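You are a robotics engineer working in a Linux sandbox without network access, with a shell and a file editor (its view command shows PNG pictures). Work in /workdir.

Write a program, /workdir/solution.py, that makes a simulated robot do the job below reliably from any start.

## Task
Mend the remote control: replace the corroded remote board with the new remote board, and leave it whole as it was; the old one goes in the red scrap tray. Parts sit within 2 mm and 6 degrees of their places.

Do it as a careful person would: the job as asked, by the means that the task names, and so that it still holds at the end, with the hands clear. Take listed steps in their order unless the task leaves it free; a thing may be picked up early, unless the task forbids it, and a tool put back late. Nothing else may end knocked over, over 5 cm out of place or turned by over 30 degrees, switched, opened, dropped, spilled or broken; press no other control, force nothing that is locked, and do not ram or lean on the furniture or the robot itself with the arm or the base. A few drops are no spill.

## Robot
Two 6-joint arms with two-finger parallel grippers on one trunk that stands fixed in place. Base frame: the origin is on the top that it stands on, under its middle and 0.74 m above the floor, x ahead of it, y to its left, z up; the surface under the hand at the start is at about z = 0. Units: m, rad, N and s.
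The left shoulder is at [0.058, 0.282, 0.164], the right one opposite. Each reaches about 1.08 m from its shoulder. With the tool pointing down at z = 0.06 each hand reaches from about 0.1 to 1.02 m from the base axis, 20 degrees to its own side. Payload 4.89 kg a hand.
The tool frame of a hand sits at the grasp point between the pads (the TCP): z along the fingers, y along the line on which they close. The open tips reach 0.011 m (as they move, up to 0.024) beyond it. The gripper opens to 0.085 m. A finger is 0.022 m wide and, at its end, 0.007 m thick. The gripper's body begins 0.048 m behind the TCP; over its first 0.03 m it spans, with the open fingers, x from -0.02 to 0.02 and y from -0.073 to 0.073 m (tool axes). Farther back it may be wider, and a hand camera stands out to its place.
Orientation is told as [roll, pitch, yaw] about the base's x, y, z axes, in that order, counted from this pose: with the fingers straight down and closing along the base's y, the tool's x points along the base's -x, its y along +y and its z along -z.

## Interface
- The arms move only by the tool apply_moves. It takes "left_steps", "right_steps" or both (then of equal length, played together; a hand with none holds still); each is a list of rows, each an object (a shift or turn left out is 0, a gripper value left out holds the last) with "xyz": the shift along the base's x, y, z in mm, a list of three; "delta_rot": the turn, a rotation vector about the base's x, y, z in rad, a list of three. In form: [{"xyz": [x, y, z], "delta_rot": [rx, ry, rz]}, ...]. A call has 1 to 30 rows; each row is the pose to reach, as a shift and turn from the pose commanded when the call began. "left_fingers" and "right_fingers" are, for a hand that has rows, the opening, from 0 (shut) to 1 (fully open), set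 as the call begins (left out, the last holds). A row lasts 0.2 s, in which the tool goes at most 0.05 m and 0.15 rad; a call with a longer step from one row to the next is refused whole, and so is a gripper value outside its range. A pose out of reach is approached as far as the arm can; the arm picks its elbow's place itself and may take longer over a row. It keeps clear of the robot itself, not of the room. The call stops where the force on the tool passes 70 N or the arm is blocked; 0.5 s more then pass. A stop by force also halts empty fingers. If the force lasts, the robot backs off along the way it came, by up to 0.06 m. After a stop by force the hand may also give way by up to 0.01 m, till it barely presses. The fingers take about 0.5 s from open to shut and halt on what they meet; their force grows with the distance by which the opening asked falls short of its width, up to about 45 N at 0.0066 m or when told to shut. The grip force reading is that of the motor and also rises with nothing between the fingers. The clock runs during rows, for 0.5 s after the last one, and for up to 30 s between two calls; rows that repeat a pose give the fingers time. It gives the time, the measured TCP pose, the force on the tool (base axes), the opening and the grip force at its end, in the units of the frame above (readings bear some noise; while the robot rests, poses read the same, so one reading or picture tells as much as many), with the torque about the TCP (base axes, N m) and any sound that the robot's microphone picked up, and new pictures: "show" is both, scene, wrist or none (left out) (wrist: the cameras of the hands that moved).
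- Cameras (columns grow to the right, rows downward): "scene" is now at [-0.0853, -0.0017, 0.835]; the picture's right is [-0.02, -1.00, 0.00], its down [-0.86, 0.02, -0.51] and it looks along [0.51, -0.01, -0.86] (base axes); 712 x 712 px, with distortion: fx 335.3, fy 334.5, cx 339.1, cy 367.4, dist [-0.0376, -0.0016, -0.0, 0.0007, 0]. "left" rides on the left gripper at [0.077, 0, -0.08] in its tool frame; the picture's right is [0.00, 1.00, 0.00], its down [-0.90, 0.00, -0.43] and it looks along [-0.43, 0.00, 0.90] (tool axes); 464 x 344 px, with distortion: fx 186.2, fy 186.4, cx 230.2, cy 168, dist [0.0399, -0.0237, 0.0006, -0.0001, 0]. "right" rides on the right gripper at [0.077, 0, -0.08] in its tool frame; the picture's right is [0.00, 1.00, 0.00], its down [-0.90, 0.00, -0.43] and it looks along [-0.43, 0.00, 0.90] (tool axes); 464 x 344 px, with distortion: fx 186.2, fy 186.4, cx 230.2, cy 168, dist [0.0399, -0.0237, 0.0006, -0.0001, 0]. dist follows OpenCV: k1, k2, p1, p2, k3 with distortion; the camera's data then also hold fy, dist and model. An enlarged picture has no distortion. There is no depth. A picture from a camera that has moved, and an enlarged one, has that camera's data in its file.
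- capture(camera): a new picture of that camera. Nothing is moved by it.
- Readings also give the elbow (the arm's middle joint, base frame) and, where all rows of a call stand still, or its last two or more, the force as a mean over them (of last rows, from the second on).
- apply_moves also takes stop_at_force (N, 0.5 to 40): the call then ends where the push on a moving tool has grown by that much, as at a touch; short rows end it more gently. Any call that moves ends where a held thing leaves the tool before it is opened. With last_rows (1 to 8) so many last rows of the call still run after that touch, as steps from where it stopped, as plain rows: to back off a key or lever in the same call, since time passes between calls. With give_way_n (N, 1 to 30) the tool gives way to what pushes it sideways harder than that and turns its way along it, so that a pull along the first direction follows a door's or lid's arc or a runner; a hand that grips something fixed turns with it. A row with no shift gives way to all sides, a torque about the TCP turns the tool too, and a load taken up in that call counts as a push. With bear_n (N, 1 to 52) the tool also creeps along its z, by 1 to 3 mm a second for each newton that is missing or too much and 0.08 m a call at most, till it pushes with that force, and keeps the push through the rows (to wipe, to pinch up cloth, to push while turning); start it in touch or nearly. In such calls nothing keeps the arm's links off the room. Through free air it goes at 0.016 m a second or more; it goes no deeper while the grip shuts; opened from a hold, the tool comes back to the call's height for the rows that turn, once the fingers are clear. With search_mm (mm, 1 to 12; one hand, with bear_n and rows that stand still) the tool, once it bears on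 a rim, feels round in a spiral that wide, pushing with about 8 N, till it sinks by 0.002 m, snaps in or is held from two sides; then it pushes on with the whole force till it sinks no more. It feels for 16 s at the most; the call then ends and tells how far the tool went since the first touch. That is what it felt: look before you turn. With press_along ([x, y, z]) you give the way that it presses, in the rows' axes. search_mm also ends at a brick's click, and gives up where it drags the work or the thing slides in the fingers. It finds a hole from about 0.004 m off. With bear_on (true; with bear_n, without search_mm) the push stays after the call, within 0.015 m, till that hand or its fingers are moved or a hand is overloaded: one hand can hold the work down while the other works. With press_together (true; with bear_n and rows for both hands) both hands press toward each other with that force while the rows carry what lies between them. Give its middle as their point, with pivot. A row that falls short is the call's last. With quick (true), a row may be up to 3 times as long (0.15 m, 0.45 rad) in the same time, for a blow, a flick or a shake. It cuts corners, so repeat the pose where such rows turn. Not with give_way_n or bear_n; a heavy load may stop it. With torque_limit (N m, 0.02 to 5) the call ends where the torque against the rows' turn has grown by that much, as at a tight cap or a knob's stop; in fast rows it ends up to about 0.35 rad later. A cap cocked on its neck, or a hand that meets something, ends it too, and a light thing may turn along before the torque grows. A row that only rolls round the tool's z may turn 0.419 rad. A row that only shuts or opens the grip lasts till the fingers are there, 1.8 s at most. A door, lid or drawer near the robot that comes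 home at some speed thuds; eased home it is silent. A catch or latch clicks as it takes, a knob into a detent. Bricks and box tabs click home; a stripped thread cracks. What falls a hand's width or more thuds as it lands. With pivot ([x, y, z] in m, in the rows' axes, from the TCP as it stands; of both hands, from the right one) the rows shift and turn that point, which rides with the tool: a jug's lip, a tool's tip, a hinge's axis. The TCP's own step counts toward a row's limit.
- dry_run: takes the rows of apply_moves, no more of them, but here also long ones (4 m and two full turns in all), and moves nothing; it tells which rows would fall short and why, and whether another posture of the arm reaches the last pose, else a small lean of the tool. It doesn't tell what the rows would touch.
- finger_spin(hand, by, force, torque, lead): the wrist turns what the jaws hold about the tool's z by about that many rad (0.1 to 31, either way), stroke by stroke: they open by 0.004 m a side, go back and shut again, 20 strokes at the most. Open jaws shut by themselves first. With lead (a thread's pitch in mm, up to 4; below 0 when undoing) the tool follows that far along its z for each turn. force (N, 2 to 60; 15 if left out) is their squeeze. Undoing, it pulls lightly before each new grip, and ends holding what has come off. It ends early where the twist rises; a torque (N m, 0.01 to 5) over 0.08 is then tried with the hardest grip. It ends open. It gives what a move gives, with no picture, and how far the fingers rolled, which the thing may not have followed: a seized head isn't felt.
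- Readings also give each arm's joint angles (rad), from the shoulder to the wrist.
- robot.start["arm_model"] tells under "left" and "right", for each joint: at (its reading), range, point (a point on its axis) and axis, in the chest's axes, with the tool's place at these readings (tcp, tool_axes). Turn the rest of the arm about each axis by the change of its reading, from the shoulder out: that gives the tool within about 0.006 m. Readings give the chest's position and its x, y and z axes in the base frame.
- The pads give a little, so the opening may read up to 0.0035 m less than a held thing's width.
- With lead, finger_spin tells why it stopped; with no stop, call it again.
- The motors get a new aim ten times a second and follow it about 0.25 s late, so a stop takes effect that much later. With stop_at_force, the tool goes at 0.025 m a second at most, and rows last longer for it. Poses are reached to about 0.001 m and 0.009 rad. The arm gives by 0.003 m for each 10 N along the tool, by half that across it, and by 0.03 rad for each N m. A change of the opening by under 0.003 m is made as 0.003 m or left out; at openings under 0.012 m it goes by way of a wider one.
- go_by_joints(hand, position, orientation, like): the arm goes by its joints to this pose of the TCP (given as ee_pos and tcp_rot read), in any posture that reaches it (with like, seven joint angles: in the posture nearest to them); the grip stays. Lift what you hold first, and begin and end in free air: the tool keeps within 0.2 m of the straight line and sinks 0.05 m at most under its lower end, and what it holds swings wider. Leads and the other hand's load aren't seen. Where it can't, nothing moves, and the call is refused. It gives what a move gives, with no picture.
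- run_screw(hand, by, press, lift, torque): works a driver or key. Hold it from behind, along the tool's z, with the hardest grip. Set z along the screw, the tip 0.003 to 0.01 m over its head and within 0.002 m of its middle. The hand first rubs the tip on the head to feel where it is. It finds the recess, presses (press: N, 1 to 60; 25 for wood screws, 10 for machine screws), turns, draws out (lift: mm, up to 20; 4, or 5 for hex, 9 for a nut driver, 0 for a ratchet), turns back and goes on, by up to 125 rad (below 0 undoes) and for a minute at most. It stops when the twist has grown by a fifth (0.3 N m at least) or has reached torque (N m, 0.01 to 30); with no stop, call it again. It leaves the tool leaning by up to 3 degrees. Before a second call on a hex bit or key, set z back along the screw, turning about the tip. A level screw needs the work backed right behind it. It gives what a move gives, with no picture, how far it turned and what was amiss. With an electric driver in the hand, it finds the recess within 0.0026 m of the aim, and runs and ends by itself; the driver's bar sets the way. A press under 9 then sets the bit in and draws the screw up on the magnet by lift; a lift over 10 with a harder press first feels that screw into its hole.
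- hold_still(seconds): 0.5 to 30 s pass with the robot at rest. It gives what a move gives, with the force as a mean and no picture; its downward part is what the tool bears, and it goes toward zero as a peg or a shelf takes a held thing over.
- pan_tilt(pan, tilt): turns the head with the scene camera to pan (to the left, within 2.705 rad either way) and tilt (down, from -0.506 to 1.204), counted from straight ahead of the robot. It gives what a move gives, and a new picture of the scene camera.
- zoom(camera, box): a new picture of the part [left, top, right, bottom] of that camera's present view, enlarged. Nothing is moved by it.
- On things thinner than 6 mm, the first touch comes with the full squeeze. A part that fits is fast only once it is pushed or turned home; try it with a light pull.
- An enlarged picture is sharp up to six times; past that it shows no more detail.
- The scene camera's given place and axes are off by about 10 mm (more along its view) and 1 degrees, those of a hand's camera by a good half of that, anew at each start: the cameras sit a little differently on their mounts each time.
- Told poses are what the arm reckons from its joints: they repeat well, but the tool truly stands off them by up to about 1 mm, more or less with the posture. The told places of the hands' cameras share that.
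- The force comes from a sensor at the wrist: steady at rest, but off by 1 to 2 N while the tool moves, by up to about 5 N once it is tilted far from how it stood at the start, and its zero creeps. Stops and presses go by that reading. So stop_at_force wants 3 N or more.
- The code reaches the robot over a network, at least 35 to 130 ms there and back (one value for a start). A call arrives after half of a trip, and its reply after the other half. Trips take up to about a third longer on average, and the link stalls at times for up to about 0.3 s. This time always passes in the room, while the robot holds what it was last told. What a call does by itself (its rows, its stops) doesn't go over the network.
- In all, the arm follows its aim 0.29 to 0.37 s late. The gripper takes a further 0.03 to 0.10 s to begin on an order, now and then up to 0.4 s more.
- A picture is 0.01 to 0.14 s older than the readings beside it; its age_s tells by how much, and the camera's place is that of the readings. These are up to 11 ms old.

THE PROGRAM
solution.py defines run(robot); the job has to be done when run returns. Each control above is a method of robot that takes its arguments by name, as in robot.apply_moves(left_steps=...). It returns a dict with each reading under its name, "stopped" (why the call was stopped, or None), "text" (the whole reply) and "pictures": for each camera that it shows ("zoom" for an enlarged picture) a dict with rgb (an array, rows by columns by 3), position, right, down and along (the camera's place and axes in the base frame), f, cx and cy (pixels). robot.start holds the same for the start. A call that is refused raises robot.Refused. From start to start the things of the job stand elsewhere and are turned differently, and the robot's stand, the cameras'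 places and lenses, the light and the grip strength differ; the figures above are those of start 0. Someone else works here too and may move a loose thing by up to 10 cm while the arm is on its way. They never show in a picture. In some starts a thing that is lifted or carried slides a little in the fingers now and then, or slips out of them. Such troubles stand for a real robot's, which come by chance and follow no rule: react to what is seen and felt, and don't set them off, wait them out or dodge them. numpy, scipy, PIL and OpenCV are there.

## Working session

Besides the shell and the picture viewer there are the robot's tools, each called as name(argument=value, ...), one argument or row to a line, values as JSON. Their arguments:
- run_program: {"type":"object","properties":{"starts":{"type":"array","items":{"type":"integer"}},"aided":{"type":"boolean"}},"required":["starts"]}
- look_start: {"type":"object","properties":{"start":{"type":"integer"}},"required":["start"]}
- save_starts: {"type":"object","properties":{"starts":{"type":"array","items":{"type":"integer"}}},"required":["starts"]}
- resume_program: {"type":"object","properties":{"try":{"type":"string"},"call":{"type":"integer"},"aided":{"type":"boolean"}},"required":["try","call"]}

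Start 0 reads:
time_s: 0.0
left_ee_pos: [0.5363, 0.2804, 0.2547]
left_tcp_rot: [0.0, 0.0, 0.0]
left_force: [0.0, 0.0, 0.0]
left_moment: [0.0, 0.0, 0.0]
left_gripper_width: 0.0853
left_grip_force: 0.0
left_joint angles: [0.012, -0.007, 0.0, 1.815, 1.808, 1.571, 0.012]
left_elbow: [0.0568, 0.4131, 0.5889]
right_ee_pos: [0.5374, -0.1616, 0.3069]
right_tcp_rot: [0.0, 0.002, 0.0]
right_force: [0.0, 0.0, 0.0]
right_moment: [0.0, 0.0, 0.0]
right_gripper_width: 0.0853
right_grip_force: 0.1
right_joint angles: [0.246, 0.086, 0.0, 1.585, 1.669, 1.571, 0.246]
right_elbow: [0.0929, -0.404, 0.5882]
chest position: [0.0, 0.0001, 0.1639]
chest axes: [[1.0, 0.0, 0.0], [0.0, 1.0, 0.0], [0.0, 0.0, 1.0]]
head pan, tilt: [-0.023, 1.04]
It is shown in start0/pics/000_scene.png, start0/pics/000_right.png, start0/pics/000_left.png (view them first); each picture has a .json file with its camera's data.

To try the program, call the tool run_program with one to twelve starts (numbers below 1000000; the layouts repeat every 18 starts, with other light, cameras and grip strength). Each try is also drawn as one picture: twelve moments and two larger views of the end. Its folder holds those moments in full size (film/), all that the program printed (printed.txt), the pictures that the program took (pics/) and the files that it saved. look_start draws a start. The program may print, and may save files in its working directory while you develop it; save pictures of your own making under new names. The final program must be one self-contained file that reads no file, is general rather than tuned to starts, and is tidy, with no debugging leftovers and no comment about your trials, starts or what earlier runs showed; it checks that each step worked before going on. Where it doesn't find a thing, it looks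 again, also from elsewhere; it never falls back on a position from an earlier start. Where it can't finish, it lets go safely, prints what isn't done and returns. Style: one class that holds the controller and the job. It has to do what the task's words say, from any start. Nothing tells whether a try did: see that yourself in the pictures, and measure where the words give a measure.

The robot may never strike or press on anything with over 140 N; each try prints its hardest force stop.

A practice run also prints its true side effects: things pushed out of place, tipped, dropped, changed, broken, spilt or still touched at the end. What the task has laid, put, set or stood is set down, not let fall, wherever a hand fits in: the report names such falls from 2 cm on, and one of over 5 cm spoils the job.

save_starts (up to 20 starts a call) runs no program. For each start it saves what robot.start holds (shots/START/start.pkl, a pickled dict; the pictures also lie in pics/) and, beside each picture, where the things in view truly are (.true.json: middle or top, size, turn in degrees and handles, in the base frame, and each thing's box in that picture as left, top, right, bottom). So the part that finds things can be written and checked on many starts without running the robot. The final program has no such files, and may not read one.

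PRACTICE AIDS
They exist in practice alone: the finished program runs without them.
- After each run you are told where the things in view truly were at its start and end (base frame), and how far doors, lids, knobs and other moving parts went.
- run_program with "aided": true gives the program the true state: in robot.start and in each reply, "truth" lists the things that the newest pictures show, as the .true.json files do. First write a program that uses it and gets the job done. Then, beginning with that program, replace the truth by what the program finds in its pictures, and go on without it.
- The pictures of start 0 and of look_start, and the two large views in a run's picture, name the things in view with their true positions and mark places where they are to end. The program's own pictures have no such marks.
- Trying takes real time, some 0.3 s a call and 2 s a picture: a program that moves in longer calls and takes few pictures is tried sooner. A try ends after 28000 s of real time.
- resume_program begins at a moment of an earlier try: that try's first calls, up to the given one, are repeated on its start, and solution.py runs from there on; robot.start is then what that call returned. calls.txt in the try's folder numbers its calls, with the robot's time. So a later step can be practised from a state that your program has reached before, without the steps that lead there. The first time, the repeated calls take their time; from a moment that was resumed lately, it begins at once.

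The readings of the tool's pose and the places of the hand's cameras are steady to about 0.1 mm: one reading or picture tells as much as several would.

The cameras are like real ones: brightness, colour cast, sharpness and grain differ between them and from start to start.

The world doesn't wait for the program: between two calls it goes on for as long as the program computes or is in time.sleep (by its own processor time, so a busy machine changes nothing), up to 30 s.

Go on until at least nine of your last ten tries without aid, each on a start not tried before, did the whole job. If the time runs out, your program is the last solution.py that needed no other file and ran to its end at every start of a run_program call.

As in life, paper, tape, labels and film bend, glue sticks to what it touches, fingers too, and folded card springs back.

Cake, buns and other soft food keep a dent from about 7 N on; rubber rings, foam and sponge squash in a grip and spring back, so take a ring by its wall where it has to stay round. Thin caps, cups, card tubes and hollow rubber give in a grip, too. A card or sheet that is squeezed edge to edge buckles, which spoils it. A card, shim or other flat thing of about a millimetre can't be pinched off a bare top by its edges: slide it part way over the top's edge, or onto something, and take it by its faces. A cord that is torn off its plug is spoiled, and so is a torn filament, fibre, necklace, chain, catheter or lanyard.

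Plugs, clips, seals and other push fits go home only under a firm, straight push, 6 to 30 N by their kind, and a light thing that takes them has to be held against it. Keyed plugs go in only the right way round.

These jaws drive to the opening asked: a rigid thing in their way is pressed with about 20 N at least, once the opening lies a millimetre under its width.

```bash
cd /workdir && ls -laR . | head -50 && cat start0/pics/*.json && nproc && free -g && python3 -c "import cv2, scipy, numpy; print(cv2.__version__, scipy.__version__, numpy.__version__)"
```

```text
.:
total 16
drwxr-xr-x  4 agent agent 4096 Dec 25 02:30 .
drwxr-xr-x 22 root  root  4096 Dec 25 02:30 ..
drwxr-xr-x  2 agent agent 4096 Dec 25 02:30 pics
drwxr-xr-x  3 agent agent 4096 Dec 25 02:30 start0

./pics:
total 8
drwxr-xr-x 2 agent agent 4096 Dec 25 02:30 .
drwxr-xr-x 4 agent agent 4096 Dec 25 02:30 ..

./start0:
total 12
drwxr-xr-x 3 agent agent 4096 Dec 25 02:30 .
drwxr-xr-x 4 agent agent 4096 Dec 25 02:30 ..
drwxr-xr-x 2 agent agent 4096 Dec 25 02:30 pics

./start0/pics:
total 1156
drwxr-xr-x 2 agent agent   4096 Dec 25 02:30 .
drwxr-xr-x 3 agent agent   4096 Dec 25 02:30 ..
-rw-r--r-- 1 agent agent    271 Jan  1  1970 000_left.json
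-rw-r--r-- 1 agent agent 227818 Jan  1  1970 000_left.png
-rw-r--r-- 1 agent agent    274 Jan  1  1970 000_right.json
-rw-r--r-- 1 agent agent 193266 Jan  1  1970 000_right.png
-rw-r--r-- 1 agent agent    277 Jan  1  1970 000_scene.json
-rw-r--r-- 1 agent agent 736539 Jan  1  1970 000_scene.png
{"position": [0.4595, 0.2795, 0.3345], "right": [0.0, 1.0, 0.0002], "down": [0.9029, -0.0001, 0.4299], "along": [0.4299, 0.0001, -0.9029], "f": 186.2, "cx": 230.2, "cy": 168.0, "fy": 186.4, "dist": [0.0399, -0.0237, 0.0006, -0.0001, 0], "model": "radial", "age_s": 0.028}{"position": [0.4607, -0.162, 0.3876], "right": [0.0006, 1.0, 0.0007], "down": [0.9035, -0.0009, 0.4287], "along": [0.4287, 0.0004, -0.9035], "f": 186.2, "cx": 230.2, "cy": 168.0, "fy": 186.4, "dist": [0.0399, -0.0237, 0.0006, -0.0001, 0], "model": "radial", "age_s": 0.053}{"position": [-0.0853, -0.0017, 0.835], "right": [-0.0222, -0.9998, 0.0], "down": [-0.8624, 0.0191, -0.5058], "along": [0.5057, -0.0112, -0.8626], "f": 335.3, "cx": 339.1, "cy": 367.4, "fy": 334.5, "dist": [-0.0376, -0.0016, -0.0, 0.0007, 0], "model": "radial", "age_s": 0.032}2
               total        used        free      shared  buff/cache   available
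Mem:               3           0           3           0           0           3
Swap:              0           0           0
4.12.0 1.16.1 2.3.5
```

View /workdir/start0/pics/000_scene.png

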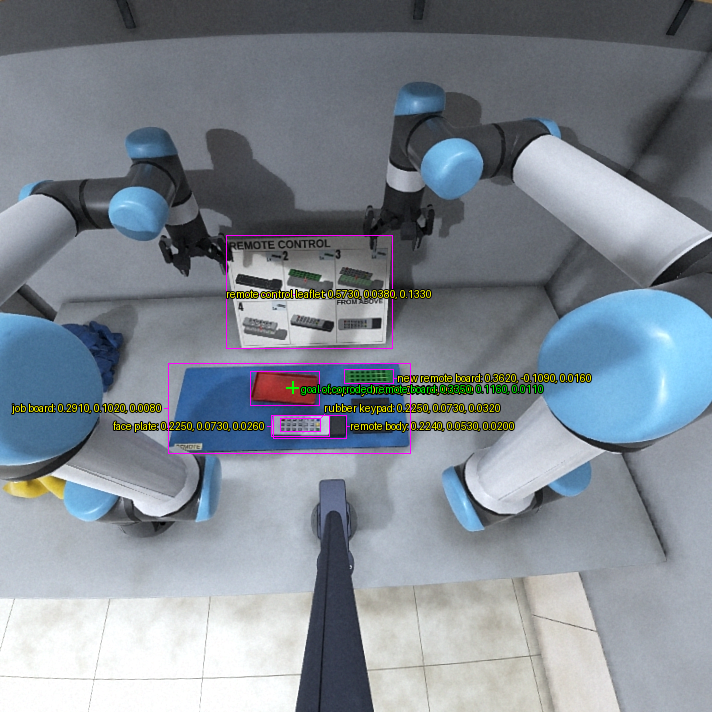

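View /workdir/start0/pics/000_right.png

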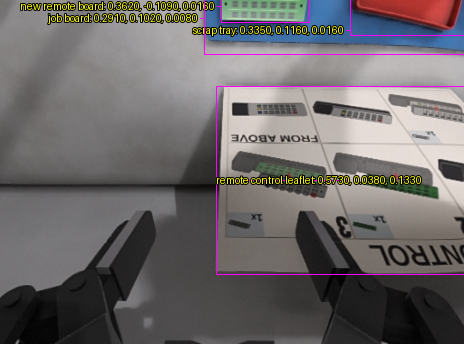

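View /workdir/start0/pics/000_left.png

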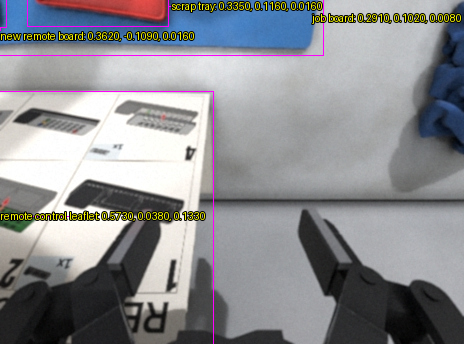

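save_starts(
  starts=[0,1,2,3,4,5,6,7,8,9,10,11,12,13,14,15,16,17],
)

```text
shots/0: start.pkl, pics/000_scene.true.json, pics/000_right.true.json, pics/000_left.true.json
shots/1: start.pkl, pics/000_scene.true.json, pics/000_right.true.json, pics/000_left.true.json
shots/2: start.pkl, pics/000_scene.true.json, pics/000_right.true.json, pics/000_left.true.json
shots/3: start.pkl, pics/000_scene.true.json, pics/000_right.true.json, pics/000_left.true.json
shots/4: start.pkl, pics/000_scene.true.json, pics/000_right.true.json, pics/000_left.true.json
shots/5: start.pkl, pics/000_scene.true.json, pics/000_right.true.json, pics/000_left.true.json
shots/6: start.pkl, pics/000_scene.true.json, pics/000_right.true.json, pics/000_left.true.json
shots/7: start.pkl, pics/000_scene.true.json, pics/000_right.true.json, pics/000_left.true.json
shots/8: start.pkl, pics/000_scene.true.json, pics/000_right.true.json, pics/000_left.true.json
shots/9: start.pkl, pics/000_scene.true.json, pics/000_right.true.json, pics/000_left.true.json
shots/10: start.pkl, pics/000_scene.true.json, pics/000_right.true.json, pics/000_left.true.json
shots/11: start.pkl, pics/000_scene.true.json, pics/000_right.true.json, pics/000_left.true.json
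shots/12: start.pkl, pics/000_scene.true.json, pics/000_right.true.json, pics/000_left.true.json
shots/13: start.pkl, pics/000_scene.true.json, pics/000_right.true.json, pics/000_left.true.json
shots/14: start.pkl, pics/000_scene.true.json, pics/000_right.true.json, pics/000_left.true.json
shots/15: start.pkl, pics/000_scene.true.json, pics/000_right.true.json, pics/000_left.true.json
shots/16: start.pkl, pics/000_scene.true.json, pics/000_right.true.json, pics/000_left.true.json
shots/17: start.pkl, pics/000_scene.true.json, pics/000_right.true.json, pics/000_left.true.json
```

```bash
cd /workdir && ls -R shots/0 && cat shots/0/pics/000_scene.true.json && python3 -c "
import pickle
s=pickle.load(open('shots/0/start.pkl','rb'))
for k,v in s.items():
    if k=='pictures':
        for c,p in v.items():
            print(c,{a:(b if a!='rgb' else b.shape) for a,b in p.items()})
    else: print(k,':',v)
"
```

```text
shots/0:
pics
start.pkl

shots/0/pics:
000_left.json
000_left.png
000_left.true.json
000_right.json
000_right.png
000_right.true.json
000_scene.json
000_scene.png
000_scene.true.json
{"time_s": 0.0, "things": [{"name": "remote body", "centre": [0.224, 0.053, 0.02], "size": [0.185, 0.05, 0.026], "yaw": -93.0, "tilt": 0, "foot_top_z": [0.007, 0.034], "box": [273, 415, 346, 438]}, {"name": "new remote board", "centre": [0.362, -0.109, 0.016], "size": [0.13, 0.038, 0.002], "yaw": -91.0, "tilt": 0, "foot_top_z": [0.015, 0.017], "box": [344, 369, 393, 383]}, {"name": "rubber keypad", "centre": [0.225, 0.073, 0.032], "size": [0.13, 0.038, 0.01], "yaw": -93.0, "tilt": 0, "foot_top_z": [0.027, 0.037], "box": [280, 418, 320, 431]}, {"name": "face plate", "centre": [0.225, 0.073, 0.026], "size": [0.143, 0.05, 0.012], "yaw": -93.0, "tilt": 0, "foot_top_z": [0.02, 0.032],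 "box": [271, 415, 329, 436]}, {"name": "red scrap tray", "top": [0.335, 0.116, 0.011], "size": [0.078, 0.162], "yaw": -8.0}, {"name": "remote control leaflet", "centre": [0.573, 0.038, 0.133], "size": [0.42, 0.193, 0.265], "yaw": -91.0, "tilt": 0, "foot_top_z": [0.0, 0.265], "box": [226, 235, 392, 348]}, {"name": "scrap tray", "centre": [0.335, 0.116, 0.016], "size": [0.085, 0.17, 0.018], "yaw": 172.0, "tilt": 0, "foot_top_z": [0.007, 0.025], "box": [250, 371, 319, 405]}, {"name": "job board", "centre": [0.291, 0.102, 0.008], "size": [0.6, 0.24, 0.015], "yaw": -91.0, "tilt": 0, "foot_top_z": [0.0, 0.015], "box": [168, 363, 410, 453]}]}stopped : None
text : time_s: 0.0
left_ee_pos: [0.5363, 0.2804, 0.2547]
left_tcp_rot: [0.0, 0.0, 0.0]
left_force: [0.0, 0.0, 0.0]
left_moment: [0.0, 0.0, 0.0]
left_gripper_width: 0.0853
left_grip_force: 0.0
left_joint angles: [0.012, -0.007, 0.0, 1.815, 1.808, 1.571, 0.012]
left_elbow: [0.0568, 0.4131, 0.5889]
right_ee_pos: [0.5374, -0.1616, 0.3069]
right_tcp_rot: [0.0, 0.002, 0.0]
right_force: [0.0, 0.0, 0.0]
right_moment: [0.0, 0.0, 0.0]
right_gripper_width: 0.0853
right_grip_force: 0.1
right_joint angles: [0.246, 0.086, 0.0, 1.585, 1.669, 1.571, 0.246]
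right_elbow: [0.0929, -0.404, 0.5882]
chest position: [0.0, 0.0001, 0.1639]
chest axes: [[1.0, 0.0, 0.0], [0.0, 1.0, 0.0], [0.0, 0.0, 1.0]]
head pan, tilt: [-0.023, 1.04]
time_s : 0.0
left_ee_pos : [0.5363, 0.2804, 0.2547]
left_tcp_rot : [0.0, 0.0, 0.0]
left_force : [0.0, 0.0, 0.0]
left_moment : [0.0, 0.0, 0.0]
left_gripper_width : 0.0853
left_grip_force : 0.0
left_joint angles : [0.012, -0.007, 0.0, 1.815, 1.808, 1.571, 0.012]
left_elbow : [0.0568, 0.4131, 0.5889]
right_ee_pos : [0.5374, -0.1616, 0.3069]
right_tcp_rot : [0.0, 0.002, 0.0]
right_force : [0.0, 0.0, 0.0]
right_moment : [0.0, 0.0, 0.0]
right_gripper_width : 0.0853
right_grip_force : 0.1
right_joint angles : [0.246, 0.086, 0.0, 1.585, 1.669, 1.571, 0.246]
right_elbow : [0.0929, -0.404, 0.5882]
chest position : [0.0, 0.0001, 0.1639]
chest axes : [[1.0, 0.0, 0.0], [0.0, 1.0, 0.0], [0.0, 0.0, 1.0]]
head pan, tilt : [-0.023, 1.04]
scene {'position': array([-0.0853, -0.0017,  0.835 ]), 'right': array([-0.0222, -0.9998,  0.    ]), 'down': array([-0.8624,  0.0191, -0.5058]), 'along': array([ 0.5057, -0.0112, -0.8626]), 'f': 335.3, 'cx': 339.1, 'cy': 367.4, 'fy': 334.5, 'dist': array([-0.0376, -0.0016, -0.    ,  0.0007,  0.    ]), 'model': 'radial', 'age_s': 0.032, 'rgb': (712, 712, 3)}
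right {'position': array([ 0.4607, -0.162 ,  0.3876]), 'right': array([6.e-04, 1.e+00, 7.e-04]), 'down': array([ 9.035e-01, -9.000e-04,  4.287e-01]), 'along': array([ 4.287e-01,  4.000e-04, -9.035e-01]), 'f': 186.2, 'cx': 230.2, 'cy': 168.0, 'fy': 186.4, 'dist': array([ 0.0399, -0.0237,  0.0006, -0.0001,  0.    ]), 'model': 'radial', 'age_s': 0.053, 'rgb': (344, 464, 3)}
left {'position': array([0.4595, 0.2795, 0.3345]), 'right': array([0.e+00, 1.e+00, 2.e-04]), 'down': array([ 9.029e-01, -1.000e-04,  4.299e-01]), 'along': array([ 4.299e-01,  1.000e-04, -9.029e-01]), 'f': 186.2, 'cx': 230.2, 'cy': 168.0, 'fy': 186.4, 'dist': array([ 0.0399, -0.0237,  0.0006, -0.0001,  0.    ]), 'model': 'radial', 'age_s': 0.028, 'rgb': (344, 464, 3)}
arm_model : {'left': {'at': [0.01169, -0.00733, 0.0, 1.81602, 1.80886, 1.57062, 0.01169], 'range': [[-2.96706, 2.96706], [-1.65806, 1.95477], [0.0, 0.0], [0.03491, 2.86234], [-1.15192, 4.76475], [-2.96706, 2.96706], [-3.05433, 3.05433]], 'point': [[0.06, 0.42, 0.0], [0.0584, 0.282, 0.0], [0.0584, 0.282, 0.0], [0.0568, 0.413, 0.425], [0.4378, 0.4086, 0.3327], [0.4363, 0.2816, 0.3327], [0.5363, 0.2804, 0.2327]], 'axis': [[0.0, 0.0, -1.0], [0.0117, 0.9999, 0.0], [0.0, 0.0, 0.0], [0.0117, 0.9999, 0.0], [-0.0117, -0.9999, 0.0], [0.9999, -0.0117, 0.0003], [-0.0003, 0.0001, 1.0]], 'slides': [False, False, False, False, False, False, False], 'tcp': [0.5363, 0.2804, 0.0906], 'tool_axes': [[-1.0, 0.0, -0.0003], [0.0, 1.0, -0.0001], [0.0003, -0.0001, -1.0]]}, 'right': {'at': [0.24627, 0.085, 0.0, 1.58424, 1.66819, 1.57027, 0.24679], 'range': [[-2.96706, 2.96706], [-1.65806, 1.95477], [0.0, 0.0], [0.03491, 2.86234], [-1.15192, 4.76475], [-2.96706, 2.96706], [-3.05433, 3.05433]], 'point': [[0.06, -0.42, 0.0], [0.0264, -0.2862, 0.0], [0.0264, -0.2862, 0.0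], [0.0933, -0.4044, 0.4235], [0.4716, -0.3093, 0.385], [0.4407, -0.1862, 0.385], [0.5375, -0.1618, 0.2849]], 'axis': [[0.0, 0.0, 1.0], [-0.2437, 0.9698, 0.0], [0.0, 0.0, 0.0], [-0.2437, 0.9698, 0.0], [0.2437, -0.9698, 0.0], [-0.9698, -0.2437, 0.001], [-0.0011, 0.0002, -1.0]], 'slides': [False, False, False, False, False, False, False], 'tcp': [0.5374, -0.1618, 0.1428], 'tool_axes': [[-1.0, 0.0006, 0.0011], [0.0006, 1.0, 0.0002], [-0.0011, 0.0002, -1.0]]}}
```

```bash
cd /workdir && python3 -c "
import json,pickle
for i in range(18):
    t=json.load(open(f'shots/{i}/pics/000_scene.true.json'))
    s=pickle.load(open(f'shots/{i}/start.pkl','rb'))
    print('---',i,s['left_ee_pos'],s['right_ee_pos'],s['head pan, tilt'],s['pictures']['scene']['position'],s['chest position'])
    for x in t['things']:
        print('  ',x['name'],x.get('centre',x.get('top')),x['size'],x['yaw'],x.get('foot_top_z'))
"
python3 -c "
from PIL import Image
W=Image.new('RGB',(712*3,712*2))
for k in range(3):
  for i in range(6):
    W.paste(Image.open(f'/workdir/shots/{k*6+i}/pics/000_scene.png'),((i%3)*712,(i//3)*712))
  W.save(f'/workdir/pics/sheet{k}.png')
"
```

```text
--- 0 [0.5363, 0.2804, 0.2547] [0.5374, -0.1616, 0.3069] [-0.023, 1.04] [-0.0853 -0.0017  0.835 ] [0.0, 0.0001, 0.1639]
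   remote body [0.224, 0.053, 0.02] [0.185, 0.05, 0.026] -93.0 [0.007, 0.034]
   new remote board [0.362, -0.109, 0.016] [0.13, 0.038, 0.002] -91.0 [0.015, 0.017]
   rubber keypad [0.225, 0.073, 0.032] [0.13, 0.038, 0.01] -93.0 [0.027, 0.037]
   face plate [0.225, 0.073, 0.026] [0.143, 0.05, 0.012] -93.0 [0.02, 0.032]
   red scrap tray [0.335, 0.116, 0.011] [0.078, 0.162] -8.0 None
   remote control leaflet [0.573, 0.038, 0.133] [0.42, 0.193, 0.265] -91.0 [0.0, 0.265]
   scrap tray [0.335, 0.116, 0.016] [0.085, 0.17, 0.018] 172.0 [0.007, 0.025]
   job board [0.291, 0.102, 0.008] [0.6, 0.24, 0.015] -91.0 [0.0, 0.015]
--- 1 [0.4819, 0.2872, 0.3169] [0.5474, -0.121, 0.291] [0.056, 1.121] [-0.0918  0.0039  0.8293] [0.0, -0.0, 0.1639]
   remote body [0.338, 0.059, 0.02] [0.185, 0.05, 0.026] -130.0 [0.007, 0.034]
   new remote board [0.386, -0.205, 0.016] [0.13, 0.038, 0.002] -98.0 [0.015, 0.017]
   rubber keypad [0.351, 0.075, 0.032] [0.13, 0.038, 0.01] -130.0 [0.027, 0.037]
   face plate [0.351, 0.075, 0.026] [0.143, 0.05, 0.012] -130.0 [0.02, 0.032]
   red scrap tray [0.381, 0.22, 0.011] [0.078, 0.162] 82.0 None
   remote control leaflet [0.625, 0.015, 0.133] [0.42, 0.193, 0.265] -90.0 [0.0, 0.265]
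   scrap tray [0.381, 0.22, 0.016] [0.085, 0.17, 0.018] -98.0 [0.007, 0.025]
   job board [0.341, 0.014, 0.008] [0.6, 0.24, 0.015] -98.0 [0.0, 0.015]
--- 2 [0.5106, 0.5371, 0.3147] [0.5599, -0.0309, 0.3052] [0.33, 1.201] [-0.102   0.0199  0.8241] [-0.0001, 0.0002, 0.1641]
   remote body [0.237, 0.112, 0.02] [0.185, 0.05, 0.026] -45.0 [0.007, 0.034]
   new remote board [0.338, -0.135, 0.016] [0.13, 0.038, 0.002] -87.0 [0.015, 0.017]
   rubber keypad [0.223, 0.126, 0.032] [0.13, 0.038, 0.01] -45.0 [0.027, 0.037]
   face plate [0.223, 0.126, 0.026] [0.143, 0.05, 0.012] -45.0 [0.02, 0.032]
   red scrap tray [0.252, 0.281, 0.011] [0.078, 0.162] 93.0 None
   remote control leaflet [0.516, 0.052, 0.133] [0.42, 0.193, 0.265] -88.0 [0.0, 0.265]Traceback (most recent call last):
  File "<string>", line 8, in <module>
    print('  ',x['name'],x.get('centre',x.get('top')),x['size'],x['yaw'],x.get('foot_top_z'))
                                                      ~^^^^^^^^
KeyError: 'size'
```

```bash
cd /workdir && python3 -c "
import json,pickle
for i in range(18):
    t=json.load(open(f'shots/{i}/pics/000_scene.true.json'))
    s=pickle.load(open(f'shots/{i}/start.pkl','rb'))
    print('---',i,s['left_ee_pos'],s['right_ee_pos'],s['head pan, tilt'],s['pictures']['scene']['position'])
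    for x in t['things']:
        if x['name'] in ('rubber keypad','red scrap tray'): continue
        print('  ',x['name'],x.get('centre',x.get('top')),x.get('size') if i==0 or x['name'] not in ('remote body','new remote board','face plate','scrap tray') else '',x.get('yaw'), x if 'size' not in x else '')
"

```

```text
--- 0 [0.5363, 0.2804, 0.2547] [0.5374, -0.1616, 0.3069] [-0.023, 1.04] [-0.0853 -0.0017  0.835 ]
   remote body [0.224, 0.053, 0.02] [0.185, 0.05, 0.026] -93.0 
   new remote board [0.362, -0.109, 0.016] [0.13, 0.038, 0.002] -91.0 
   face plate [0.225, 0.073, 0.026] [0.143, 0.05, 0.012] -93.0 
   remote control leaflet [0.573, 0.038, 0.133] [0.42, 0.193, 0.265] -91.0 
   scrap tray [0.335, 0.116, 0.016] [0.085, 0.17, 0.018] 172.0 
   job board [0.291, 0.102, 0.008] [0.6, 0.24, 0.015] -91.0 
--- 1 [0.4819, 0.2872, 0.3169] [0.5474, -0.121, 0.291] [0.056, 1.121] [-0.0918  0.0039  0.8293]
   remote body [0.338, 0.059, 0.02]  -130.0 
   new remote board [0.386, -0.205, 0.016]  -98.0 
   face plate [0.351, 0.075, 0.026]  -130.0 
   remote control leaflet [0.625, 0.015, 0.133] [0.42, 0.193, 0.265] -90.0 
   scrap tray [0.381, 0.22, 0.016]  -98.0 
   job board [0.341, 0.014, 0.008] [0.6, 0.24, 0.015] -98.0 
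--- 2 [0.5106, 0.5371, 0.3147] [0.5599, -0.0309, 0.3052] [0.33, 1.201] [-0.102   0.0199  0.8241]
   remote body [0.237, 0.112, 0.02]  -45.0 
   new remote board [0.338, -0.135, 0.016]  -87.0 
   face plate [0.223, 0.126, 0.026]  -45.0 
   remote control leaflet [0.516, 0.052, 0.133] [0.42, 0.193, 0.265] -88.0 
   blue t-shirt [0.403, 0.702, 0.046] None None {'name': 'blue t-shirt', 'centre': [0.403, 0.702, 0.046], 'corners': [[0.301, 0.606, 0.015], [0.499, 0.621, 0.005], [0.521, 0.747, 0.01], [0.317, 0.788, 0.067]], 'top_z': 0.141, 'own_corners': [[0.361, 0.603, 0.002], [0.379, 0.635, 0.001], [0.443, 0.605, 0.03], [0.429, 0.605, 0.004]], 'lies_open': 0.13, 'neck': [0.425, 0.76, 0.079]}
   job board [0.253, 0.071, 0.008] [0.6, 0.24, 0.015] -87.0 
--- 3 [0.5497, 0.1132, 0.2928] [0.5684, -0.38, 0.2967] [-0.241, 1.194] [-0.0999 -0.0147  0.8244]
   remote body [0.297, -0.048, 0.02]  -70.0 
   new remote board [0.428, -0.211, 0.016]  -88.0 
   face plate [0.29, -0.03, 0.026]  -70.0 
   remote control leaflet [0.608, 0.041, 0.133] [0.42, 0.193, 0.265] -91.0 
   scrap tray [0.345, 0.206, 0.016]  -88.0 
   job board [0.344, -0.005, 0.008] [0.6, 0.24, 0.015] -88.0 
--- 4 [0.5475, 0.5282, 0.2698] [0.4743, -0.0141, 0.273] [0.511, 1.201] [-0.1064  0.0301  0.8242]
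   remote body [0.238, 0.082, 0.02]  -91.0 
   new remote board [0.378, -0.075, 0.016]  -87.0 
   face plate [0.238, 0.102, 0.026]  -91.0 
   remote control leaflet [0.573, 0.079, 0.133] [0.42, 0.193, 0.265] -91.0 
   blue t-shirt [0.454, 0.751, 0.046] None None {'name': 'blue t-shirt', 'centre': [0.454, 0.751, 0.046], 'corners': [[0.352, 0.656, 0.015], [0.549, 0.671, 0.005], [0.572, 0.797, 0.01], [0.368, 0.838, 0.067]], 'top_z': 0.141, 'own_corners': [[0.411, 0.653, 0.002], [0.43, 0.685, 0.001], [0.494, 0.655, 0.03], [0.479, 0.655, 0.004]], 'lies_open': 0.13, 'neck': [0.475, 0.81, 0.079]}
   job board [0.292, 0.13, 0.008] [0.6, 0.24, 0.015] -87.0 
   scrap tray [0.291, 0.341, 0.016]  -87.0 
--- 5 [0.6269, 0.4461, 0.3478] [0.5557, -0.0785, 0.2567] [0.079, 1.08] [-0.0886  0.0056  0.8321]
   remote body [0.317, 0.098, 0.02]  -82.0 
   new remote board [0.383, -0.136, 0.016]  -89.0 
   face plate [0.314, 0.118, 0.026]  -82.0 
   remote control leaflet [0.548, 0.092, 0.133] [0.42, 0.193, 0.265] -91.0 
   job board [0.303, 0.072, 0.008] [0.6, 0.24, 0.015] -89.0 
   blue t-shirt [0.454, 0.701, 0.046] None None {'name': 'blue t-shirt', 'centre': [0.454, 0.701, 0.046], 'corners': [[0.352, 0.606, 0.015], [0.549, 0.621, 0.005], [0.572, 0.747, 0.01], [0.368, 0.788, 0.067]], 'top_z': 0.141, 'own_corners': [[0.411, 0.603, 0.002], [0.43, 0.635, 0.001], [0.494, 0.605, 0.03], [0.479, 0.605, 0.004]], 'lies_open': 0.13, 'neck': [0.475, 0.76, 0.079]}
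--- 6 [0.6102, 0.2999, 0.3219] [0.5831, -0.2587, 0.2876] [0.264, 1.201] [-0.1007  0.016   0.8241]
   remote body [0.332, -0.004, 0.02]  -103.0 
   new remote board [0.406, -0.196, 0.016]  -90.0 
   face plate [0.337, 0.016, 0.026]  -103.0 
   remote control leaflet [0.598, 0.077, 0.133] [0.42, 0.193, 0.265] -85.0 
   scrap tray [0.342, 0.224, 0.016]  -90.0 
--- 7 [0.5747, 0.4391, 0.2838] [0.5844, -0.1662, 0.3154] [0.103, 1.044] [-0.0859  0.0077  0.8348]
   remote body [0.284, 0.037, 0.02]  -124.0 
   new remote board [0.364, -0.142, 0.016]  -92.0 
   face plate [0.295, 0.054, 0.026]  -124.0 
   remote control leaflet [0.544, -0.043, 0.133] [0.42, 0.193, 0.265] -92.0 
   blue t-shirt [0.454, 0.701, 0.046] None None {'name': 'blue t-shirt', 'centre': [0.454, 0.701, 0.046], 'corners': [[0.352, 0.606, 0.015], [0.549, 0.621, 0.005], [0.572, 0.747, 0.01], [0.368, 0.788, 0.067]], 'top_z': 0.141, 'own_corners': [[0.411, 0.603, 0.002], [0.43, 0.635, 0.001], [0.494, 0.605, 0.03], [0.479, 0.605, 0.004]], 'lies_open': 0.13, 'neck': [0.475, 0.76, 0.079]}
   scrap tray [0.31, 0.28, 0.016]  -92.0 
--- 8 [0.5301, 0.1854, 0.3343] [0.5865, -0.201, 0.2766] [-0.047, 1.105] [-0.0905 -0.0032  0.8304]
   remote body [0.259, -0.012, 0.02]  -90.0 
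   new remote board [0.396, -0.209, 0.016]  -94.0 
   face plate [0.259, 0.008, 0.026]  -90.0 
   remote control leaflet [0.625, -0.076, 0.133] [0.42, 0.193, 0.265] -90.0 
   scrap tray [0.36, 0.214, 0.016]  -94.0 
   job board [0.336, 0.006, 0.008] [0.6, 0.24, 0.015] -94.0 
--- 9 [0.651, 0.3406, 0.2861] [0.6031, -0.1826, 0.3018] [0.241, 1.098] [-0.0918  0.0167  0.8308]
   remote body [0.305, 0.049, 0.02]  -116.0 
   new remote board [0.423, -0.212, 0.016]  -90.0 
   face plate [0.314, 0.067, 0.026]  -116.0 
   remote control leaflet [0.619, 0.057, 0.133] [0.42, 0.193, 0.265] -89.0 
   blue t-shirt [0.504, 0.651, 0.046] None None {'name': 'blue t-shirt', 'centre': [0.504, 0.651, 0.046], 'corners': [[0.402, 0.556, 0.015], [0.599, 0.571, 0.005], [0.622, 0.697, 0.01], [0.418, 0.738, 0.067]], 'top_z': 0.141, 'own_corners': [[0.461, 0.553, 0.002], [0.48, 0.585, 0.001], [0.544, 0.555, 0.03], [0.529, 0.555, 0.004]], 'lies_open': 0.13, 'neck': [0.525, 0.71, 0.079], 'box': [201, 262, 215, 290]}
   scrap tray [0.356, 0.208, 0.016]  -90.0 
   job board [0.347, -0.002, 0.008] [0.6, 0.24, 0.015] -90.0 
--- 10 [0.5939, 0.2307, 0.2893] [0.5401, -0.152, 0.3312] [0.014, 1.066] [-0.0873  0.0011  0.8331]
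   remote body [0.328, 0.01, 0.02]  -87.0 
   new remote board [0.427, -0.192, 0.016]  -91.0 
   face plate [0.327, 0.03, 0.026]  -87.0 
   remote control leaflet [0.616, -0.061, 0.133] [0.42, 0.193, 0.265] -90.0 
   scrap tray [0.367, 0.228, 0.016]  -91.0 
   job board [0.354, 0.019, 0.008] [0.6, 0.24, 0.015] -91.0 
--- 11 [0.5415, 0.1479, 0.3499] [0.5017, -0.2519, 0.347] [0.077, 1.089] [-0.0895  0.0054  0.8314]
   remote body [0.296, -0.051, 0.02]  -83.0 
   new remote board [0.422, -0.212, 0.016]  -90.0 
   face plate [0.294, -0.031, 0.026]  -83.0 
   remote control leaflet [0.61, -0.071, 0.133] [0.42, 0.193, 0.265] -88.0 
   scrap tray [0.356, 0.208, 0.016]  -90.0 
   job board [0.347, -0.002, 0.008] [0.6, 0.24, 0.015] -90.0 
--- 12 [0.5999, 0.1795, 0.2857] [0.5173, -0.2999, 0.2689] [-0.017, 1.047] [-0.0859 -0.0013  0.8344]
   remote body [0.335, -0.053, 0.02]  -66.0 
   new remote board [0.442, -0.197, 0.016]  -85.0 
   face plate [0.326, -0.035, 0.026]  -66.0 
   remote control leaflet [0.62, 0.07, 0.133] [0.42, 0.193, 0.265] -91.0 
   scrap tray [0.344, 0.216, 0.016]  -85.0 
   job board [0.35, 0.006, 0.008] [0.6, 0.24, 0.015] -85.0 
--- 13 [0.5711, 0.5391, 0.2797] [0.5607, -0.0082, 0.3116] [0.037, 1.136] [-0.0932  0.0025  0.8282]
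   remote body [0.264, 0.095, 0.02]  -46.0 
   new remote board [0.317, -0.149, 0.016]  -92.0 
   face plate [0.25, 0.109, 0.026]  -46.0 
   remote control leaflet [0.506, 0.125, 0.133] [0.42, 0.193, 0.265] -91.0 
   blue t-shirt [0.404, 0.701, 0.046] None None {'name': 'blue t-shirt', 'centre': [0.404, 0.701, 0.046], 'corners': [[0.302, 0.606, 0.015], [0.499, 0.621, 0.005], [0.522, 0.747, 0.01], [0.318, 0.788, 0.067]], 'top_z': 0.141, 'own_corners': [[0.361, 0.603, 0.002], [0.38, 0.635, 0.001], [0.444, 0.605, 0.03], [0.429, 0.605, 0.004]], 'lies_open': 0.13, 'neck': [0.425, 0.76, 0.079], 'box': [54, 302, 147, 350]}
   job board [0.249, 0.063, 0.008] [0.6, 0.24, 0.015] -92.0 
--- 14 [0.5917, 0.2969, 0.3404] [0.5194, -0.2112, 0.3226] [-0.066, 1.066] [-0.0875 -0.0049  0.8331]
   remote body [0.299, -0.008, 0.02]  -88.0 
   new remote board [0.444, -0.156, 0.016]  -86.0 
   face plate [0.298, 0.012, 0.026]  -88.0 
   remote control leaflet [0.617, 0.072, 0.133] [0.42, 0.193, 0.265] -89.0 
   scrap tray [0.347, 0.258, 0.016]  -86.0 
   job board [0.353, 0.048, 0.008] [0.6, 0.24, 0.015] -86.0 
--- 15 [0.6691, 0.2755, 0.2618] [0.5931, -0.1832, 0.3391] [-0.113, 0.995] [-0.0823 -0.0088  0.8385]
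   remote body [0.324, 0.004, 0.02]  -123.0 
   new remote board [0.405, -0.195, 0.016]  -95.0 
   face plate [0.334, 0.02, 0.026]  -123.0 
   remote control leaflet [0.617, 0.009, 0.133] [0.42, 0.193, 0.265] -93.0 
   scrap tray [0.376, 0.229, 0.016]  -95.0 
--- 16 [0.5034, 0.4359, 0.2634] [0.4743, -0.0228, 0.3531] [0.068, 1.126] [-0.0923  0.0047  0.8289]
   remote body [0.313, 0.115, 0.02]  -62.0 
   new remote board [0.346, -0.143, 0.016]  -92.0 
   face plate [0.304, 0.133, 0.026]  -62.0 
   remote control leaflet [0.556, -0.015, 0.133] [0.42, 0.193, 0.265] -87.0 
   blue t-shirt [0.454, 0.701, 0.046] None None {'name': 'blue t-shirt', 'centre': [0.454, 0.701, 0.046], 'corners': [[0.352, 0.606, 0.015], [0.549, 0.621, 0.005], [0.572, 0.747, 0.01], [0.368, 0.788, 0.067]], 'top_z': 0.141, 'own_corners': [[0.411, 0.603, 0.002], [0.43, 0.635, 0.001], [0.494, 0.605, 0.03], [0.479, 0.605, 0.004]], 'lies_open': 0.13, 'neck': [0.475, 0.76, 0.079], 'box': [88, 255, 123, 305]}
   scrap tray [0.292, 0.278, 0.016]  -92.0 
   job board [0.277, 0.068, 0.008] [0.6, 0.24, 0.015] -92.0 
--- 17 [0.5389, 0.1568, 0.2949] [0.5202, -0.2114, 0.2793] [0.162, 1.201] [-0.0994  0.0099  0.8241]
   remote body [0.329, -0.027, 0.02]  -79.0 
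   new remote board [0.437, -0.195, 0.016]  -88.0 
   face plate [0.325, -0.008, 0.026]  -79.0 
   remote control leaflet [0.603, 0.001, 0.133] [0.42, 0.193, 0.265] -89.0 
   scrap tray [0.356, 0.222, 0.016]  -88.0 
   job board [0.354, 0.012, 0.008] [0.6, 0.24, 0.015] -88.0 
```

View /workdir/pics/sheet0.png

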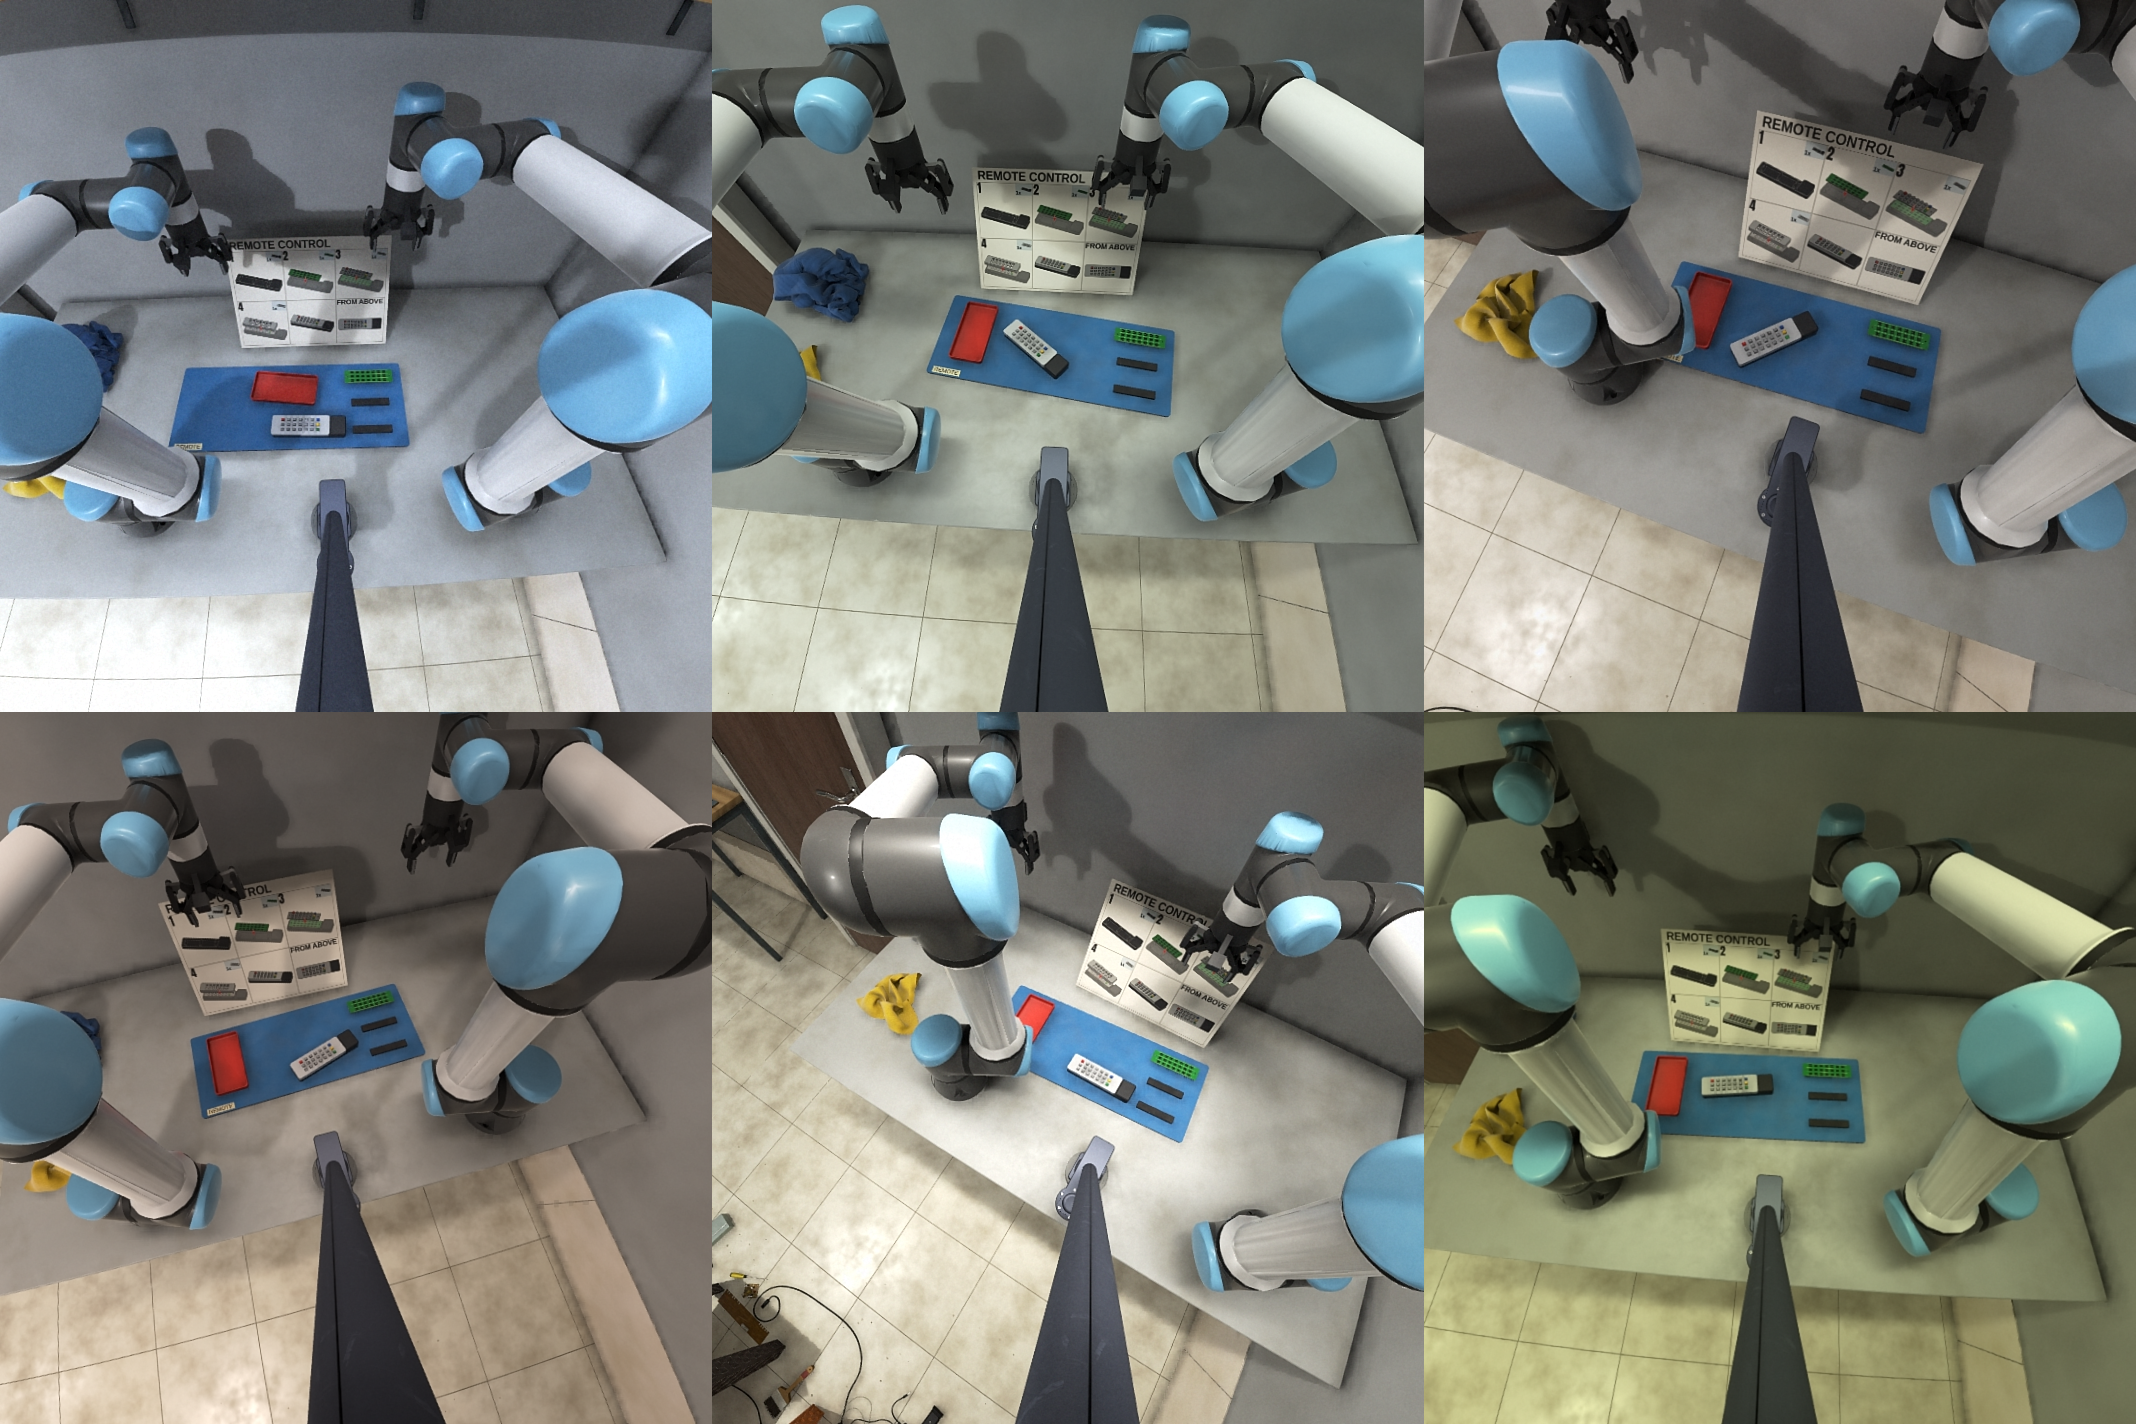

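```bash
cd /workdir && mkdir -p dev && cat > dev/base.py <<'EOF'
import numpy as np, cv2, json
from scipy.spatial.transform import Rotation as Rot
R0 = np.diag([-1.0, 1.0, -1.0])
def toolR(yaw, pitch=0.0, roll=0.0):
    return Rot.from_euler('xyz', [roll, pitch, yaw]).as_matrix() @ R0
def project(pic, P):
    P = np.atleast_2d(P) - pic['position']
    x = P @ pic['right'] / (P @ pic['along']); y = P @ pic['down'] / (P @ pic['along'])
    if pic.get('dist') is not None:
        k1,k2,p1,p2,k3 = pic['dist']; r2=x*x+y*y; k=1+k1*r2+k2*r2*r2+k3*r2**3
        x,y = x*k+2*p1*x*y+p2*(r2+2*x*x), y*k+p1*(r2+2*y*y)+2*p2*x*y
    return np.c_[pic['cx']+pic['f']*x, pic['cy']+pic.get('fy',pic['f'])*y]
class B:
    def __init__(s, robot):
        s.r = robot; s.last = robot.start
        s.pos = {h: np.array(robot.start[h+'_ee_pos']) for h in ('left','right')}
        s.R = {h: Rot.from_euler('xyz', robot.start[h+'_tcp_rot']).as_matrix() @ R0 for h in ('left','right')}
    def upd(s, rep):
        s.last = rep
        return rep
    def meas(s,h):
        return np.array(s.last[h+'_ee_pos']), Rot.from_euler('xyz', s.last[h+'_tcp_rot']).as_matrix() @ R0
    def move(s, h, p=None, R=None, step=0.04, astep=0.13, fingers=None, hold=0, **kw):
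        p = s.pos[h] if p is None else np.array(p,float); R = s.R[h] if R is None else R
        d = p - s.pos[h]; rv = Rot.from_matrix(R @ s.R[h].T).as_rotvec()
        n = max(1,int(np.ceil(max(np.linalg.norm(d)/step, np.linalg.norm(rv)/astep))))
        assert n+hold<=30,n
        rows = [{'xyz': list(d*1000*min(i,n)/n), 'delta_rot': list(rv*min(i,n)/n)} for i in range(1,n+1+hold)]
        a = {h+'_steps': rows}
        if fingers is not None: a[h+'_fingers']=fingers
        rep = s.upd(s.r.apply_moves(**a, **kw))
        if rep['stopped']:
            print('STOPPED', rep['stopped']); s.pos[h], s.R[h] = s.meas(h)
        else: s.pos[h], s.R[h] = p, R
        return rep
    def truth(s, name):
        for t in s.last['truth'] if isinstance(s.last['truth'],list) else s.last['truth']['things']:
            if t['name']==name: return t
    def zoom_on(s, cam, pic, P, half):
        u,v = project(pic,P)[0]
        return s.r.zoom(camera=cam, box=[int(u-half),int(v-half),int(u+half),int(v+half)])
EOF
cat > dev/e1.py <<'EOF'
def run(robot):
    b = B(robot)
    print(robot.start['truth'])
    T = {t['name']:t for t in robot.start['truth']}
    sc = robot.start['pictures']['scene']
    bx = T['remote control leaflet']['box']
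    r = robot.zoom(camera='scene', box=bx); print(r['text']); print({k:(v if k!='rgb' else v.shape) for k,v in r['pictures']['zoom'].items()})
    b.zoom_on('scene', sc, T['remote body']['centre'], 55)
    b.zoom_on('scene', sc, np.array(T['new remote board']['centre'])-[0.07,0,0], 55)
    c = np.array(T['remote body']['centre']); yaw=np.radians(T['remote body']['yaw'])
    r=b.move('right', [c[0]+0.03, c[1], 0.2], toolR(yaw+np.pi/2))
    r=b.move('right', [c[0]+0.0, c[1], 0.07], toolR(yaw+np.pi/2), show='both'); print(r['text'])
    pic=r['pictures']['right']
    r=robot.zoom(camera='right', box=[80,40,380,260]); print({k:(v if k!='rgb' else v.shape) for k,v in r['pictures']['zoom'].items()})
    r=b.move('right', [c[0]+0.0, c[1], 0.07], toolR(yaw+np.pi), show='both'); print(r['text'])
    r=robot.zoom(camera='right', box=[80,40,380,260])
    c = np.array(T['new remote board']['centre'])
    r=b.move('right', [c[0]-0.02, c[1], 0.09], toolR(0), show='both'); print(r['text'])
    r=robot.zoom(camera='right', box=[80,0,380,260])
EOF
cat dev/base.py dev/e1.py > solution.py
```

```text
(no output)
```

run_program(
  starts=[1],
  aided=true,
)

```text
start 1: the program crashed; ended at 0 s after 0 calls; force stops 0; side effects: none; picture: runs/002_start1/film.png
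truly, at the start (base frame, m): remote body middle [0.338, 0.059, 0.02], turned -130.0 degrees; new remote board middle [0.386, -0.205, 0.016], turned -98.0 degrees; rubber keypad middle [0.351, 0.075, 0.032], turned -130.0 degrees; face plate middle [0.351, 0.075, 0.026], turned -130.0 degrees; red scrap tray top [0.381, 0.22, 0.011], turned 82.0 degrees; remote control leaflet middle [0.625, 0.015, 0.133], turned -90.0 degrees; scrap tray middle [0.381, 0.22, 0.016], turned -98.0 degrees; job board middle [0.341, 0.014, 0.008], turned -98.0 degrees
truly, at the end (base frame, m): remote body middle [0.338, 0.059, 0.02], turned -130.0 degrees; new remote board middle [0.386, -0.205, 0.016], turned -98.0 degrees; rubber keypad middle [0.351, 0.075, 0.032], turned -130.0 degrees; face plate middle [0.351, 0.075, 0.026], turned -130.0 degrees; red scrap tray top [0.381, 0.22, 0.011], turned 82.0 degrees; remote control leaflet middle [0.625, 0.015, 0.133], turned -90.0 degrees; scrap tray middle [0.381, 0.22, 0.016], turned -98.0 degrees; job board middle [0.341, 0.014, 0.008], turned -98.0 degrees
[{'name': 'remote body', 'centre': [0.338, 0.059, 0.02], 'size': [0.185, 0.05, 0.026], 'yaw': -130.0, 'tilt': 0, 'foot_top_z': [0.007, 0.034]}, {'name': 'new remote board', 'centre': [0.386, -0.205, 0.016], 'size': [0.13, 0.038, 0.002], 'yaw': -98.0, 'tilt': 0, 'foot_top_z': [0.015, 0.017]}, {'name': 'rubber keypad', 'centre': [0.351, 0.075, 0.032], 'size': [0.13, 0.038, 0.01], 'yaw': -130.0, 'tilt': 0, 'foot_top_z': [0.027, 0.037]}, {'name': 'face plate', 'centre': [0.351, 0.075, 0.026], 'size': [0.143, 0.05, 0.012], 'yaw': -130.0, 'tilt': 0, 'foot_top_z': [0.02, 0.032]}, {'name': 'red scrap tray', 'top': [0.381, 0.22, 0.011], 'size': [0.078, 0.162], 'yaw': 82.0}, {'name':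 'remote control leaflet', 'centre': [0.625, 0.015, 0.133], 'size': [0.42, 0.193, 0.265], 'yaw': -90.0, 'tilt': 0, 'foot_top_z': [0.0, 0.265]}, {'name': 'scrap tray', 'centre': [0.381, 0.22, 0.016], 'size': [0.085, 0.17, 0.018], 'yaw': -98.0, 'tilt': 0, 'foot_top_z': [0.007, 0.025]}, {'name': 'job board', 'centre': [0.341, 0.014, 0.008], 'size': [0.6, 0.24, 0.015], 'yaw': -98.0, 'tilt': 0, 'foot_top_z': [0.0, 0.015]}]
Traceback (most recent call last):
  File "solution.py", line 47, in run
    bx = T['remote control leaflet']['box']
         ~~~~~~~~~~~~~~~~~~~~~~~~~~~^^^^^^^
KeyError: 'box'
```

```bash
cd /workdir && sed -i "s/    bx = T\['remote control leaflet'\]\['box'\]/    u,v=project(sc,T['remote control leaflet']['centre'])[0]; bx=[int(u-90),int(v-75),int(u+90),int(v+75)]/; s/    print(robot.start\['truth'\])//" dev/e1.py && cat dev/base.py dev/e1.py > solution.py
```

```text
(no output)
```

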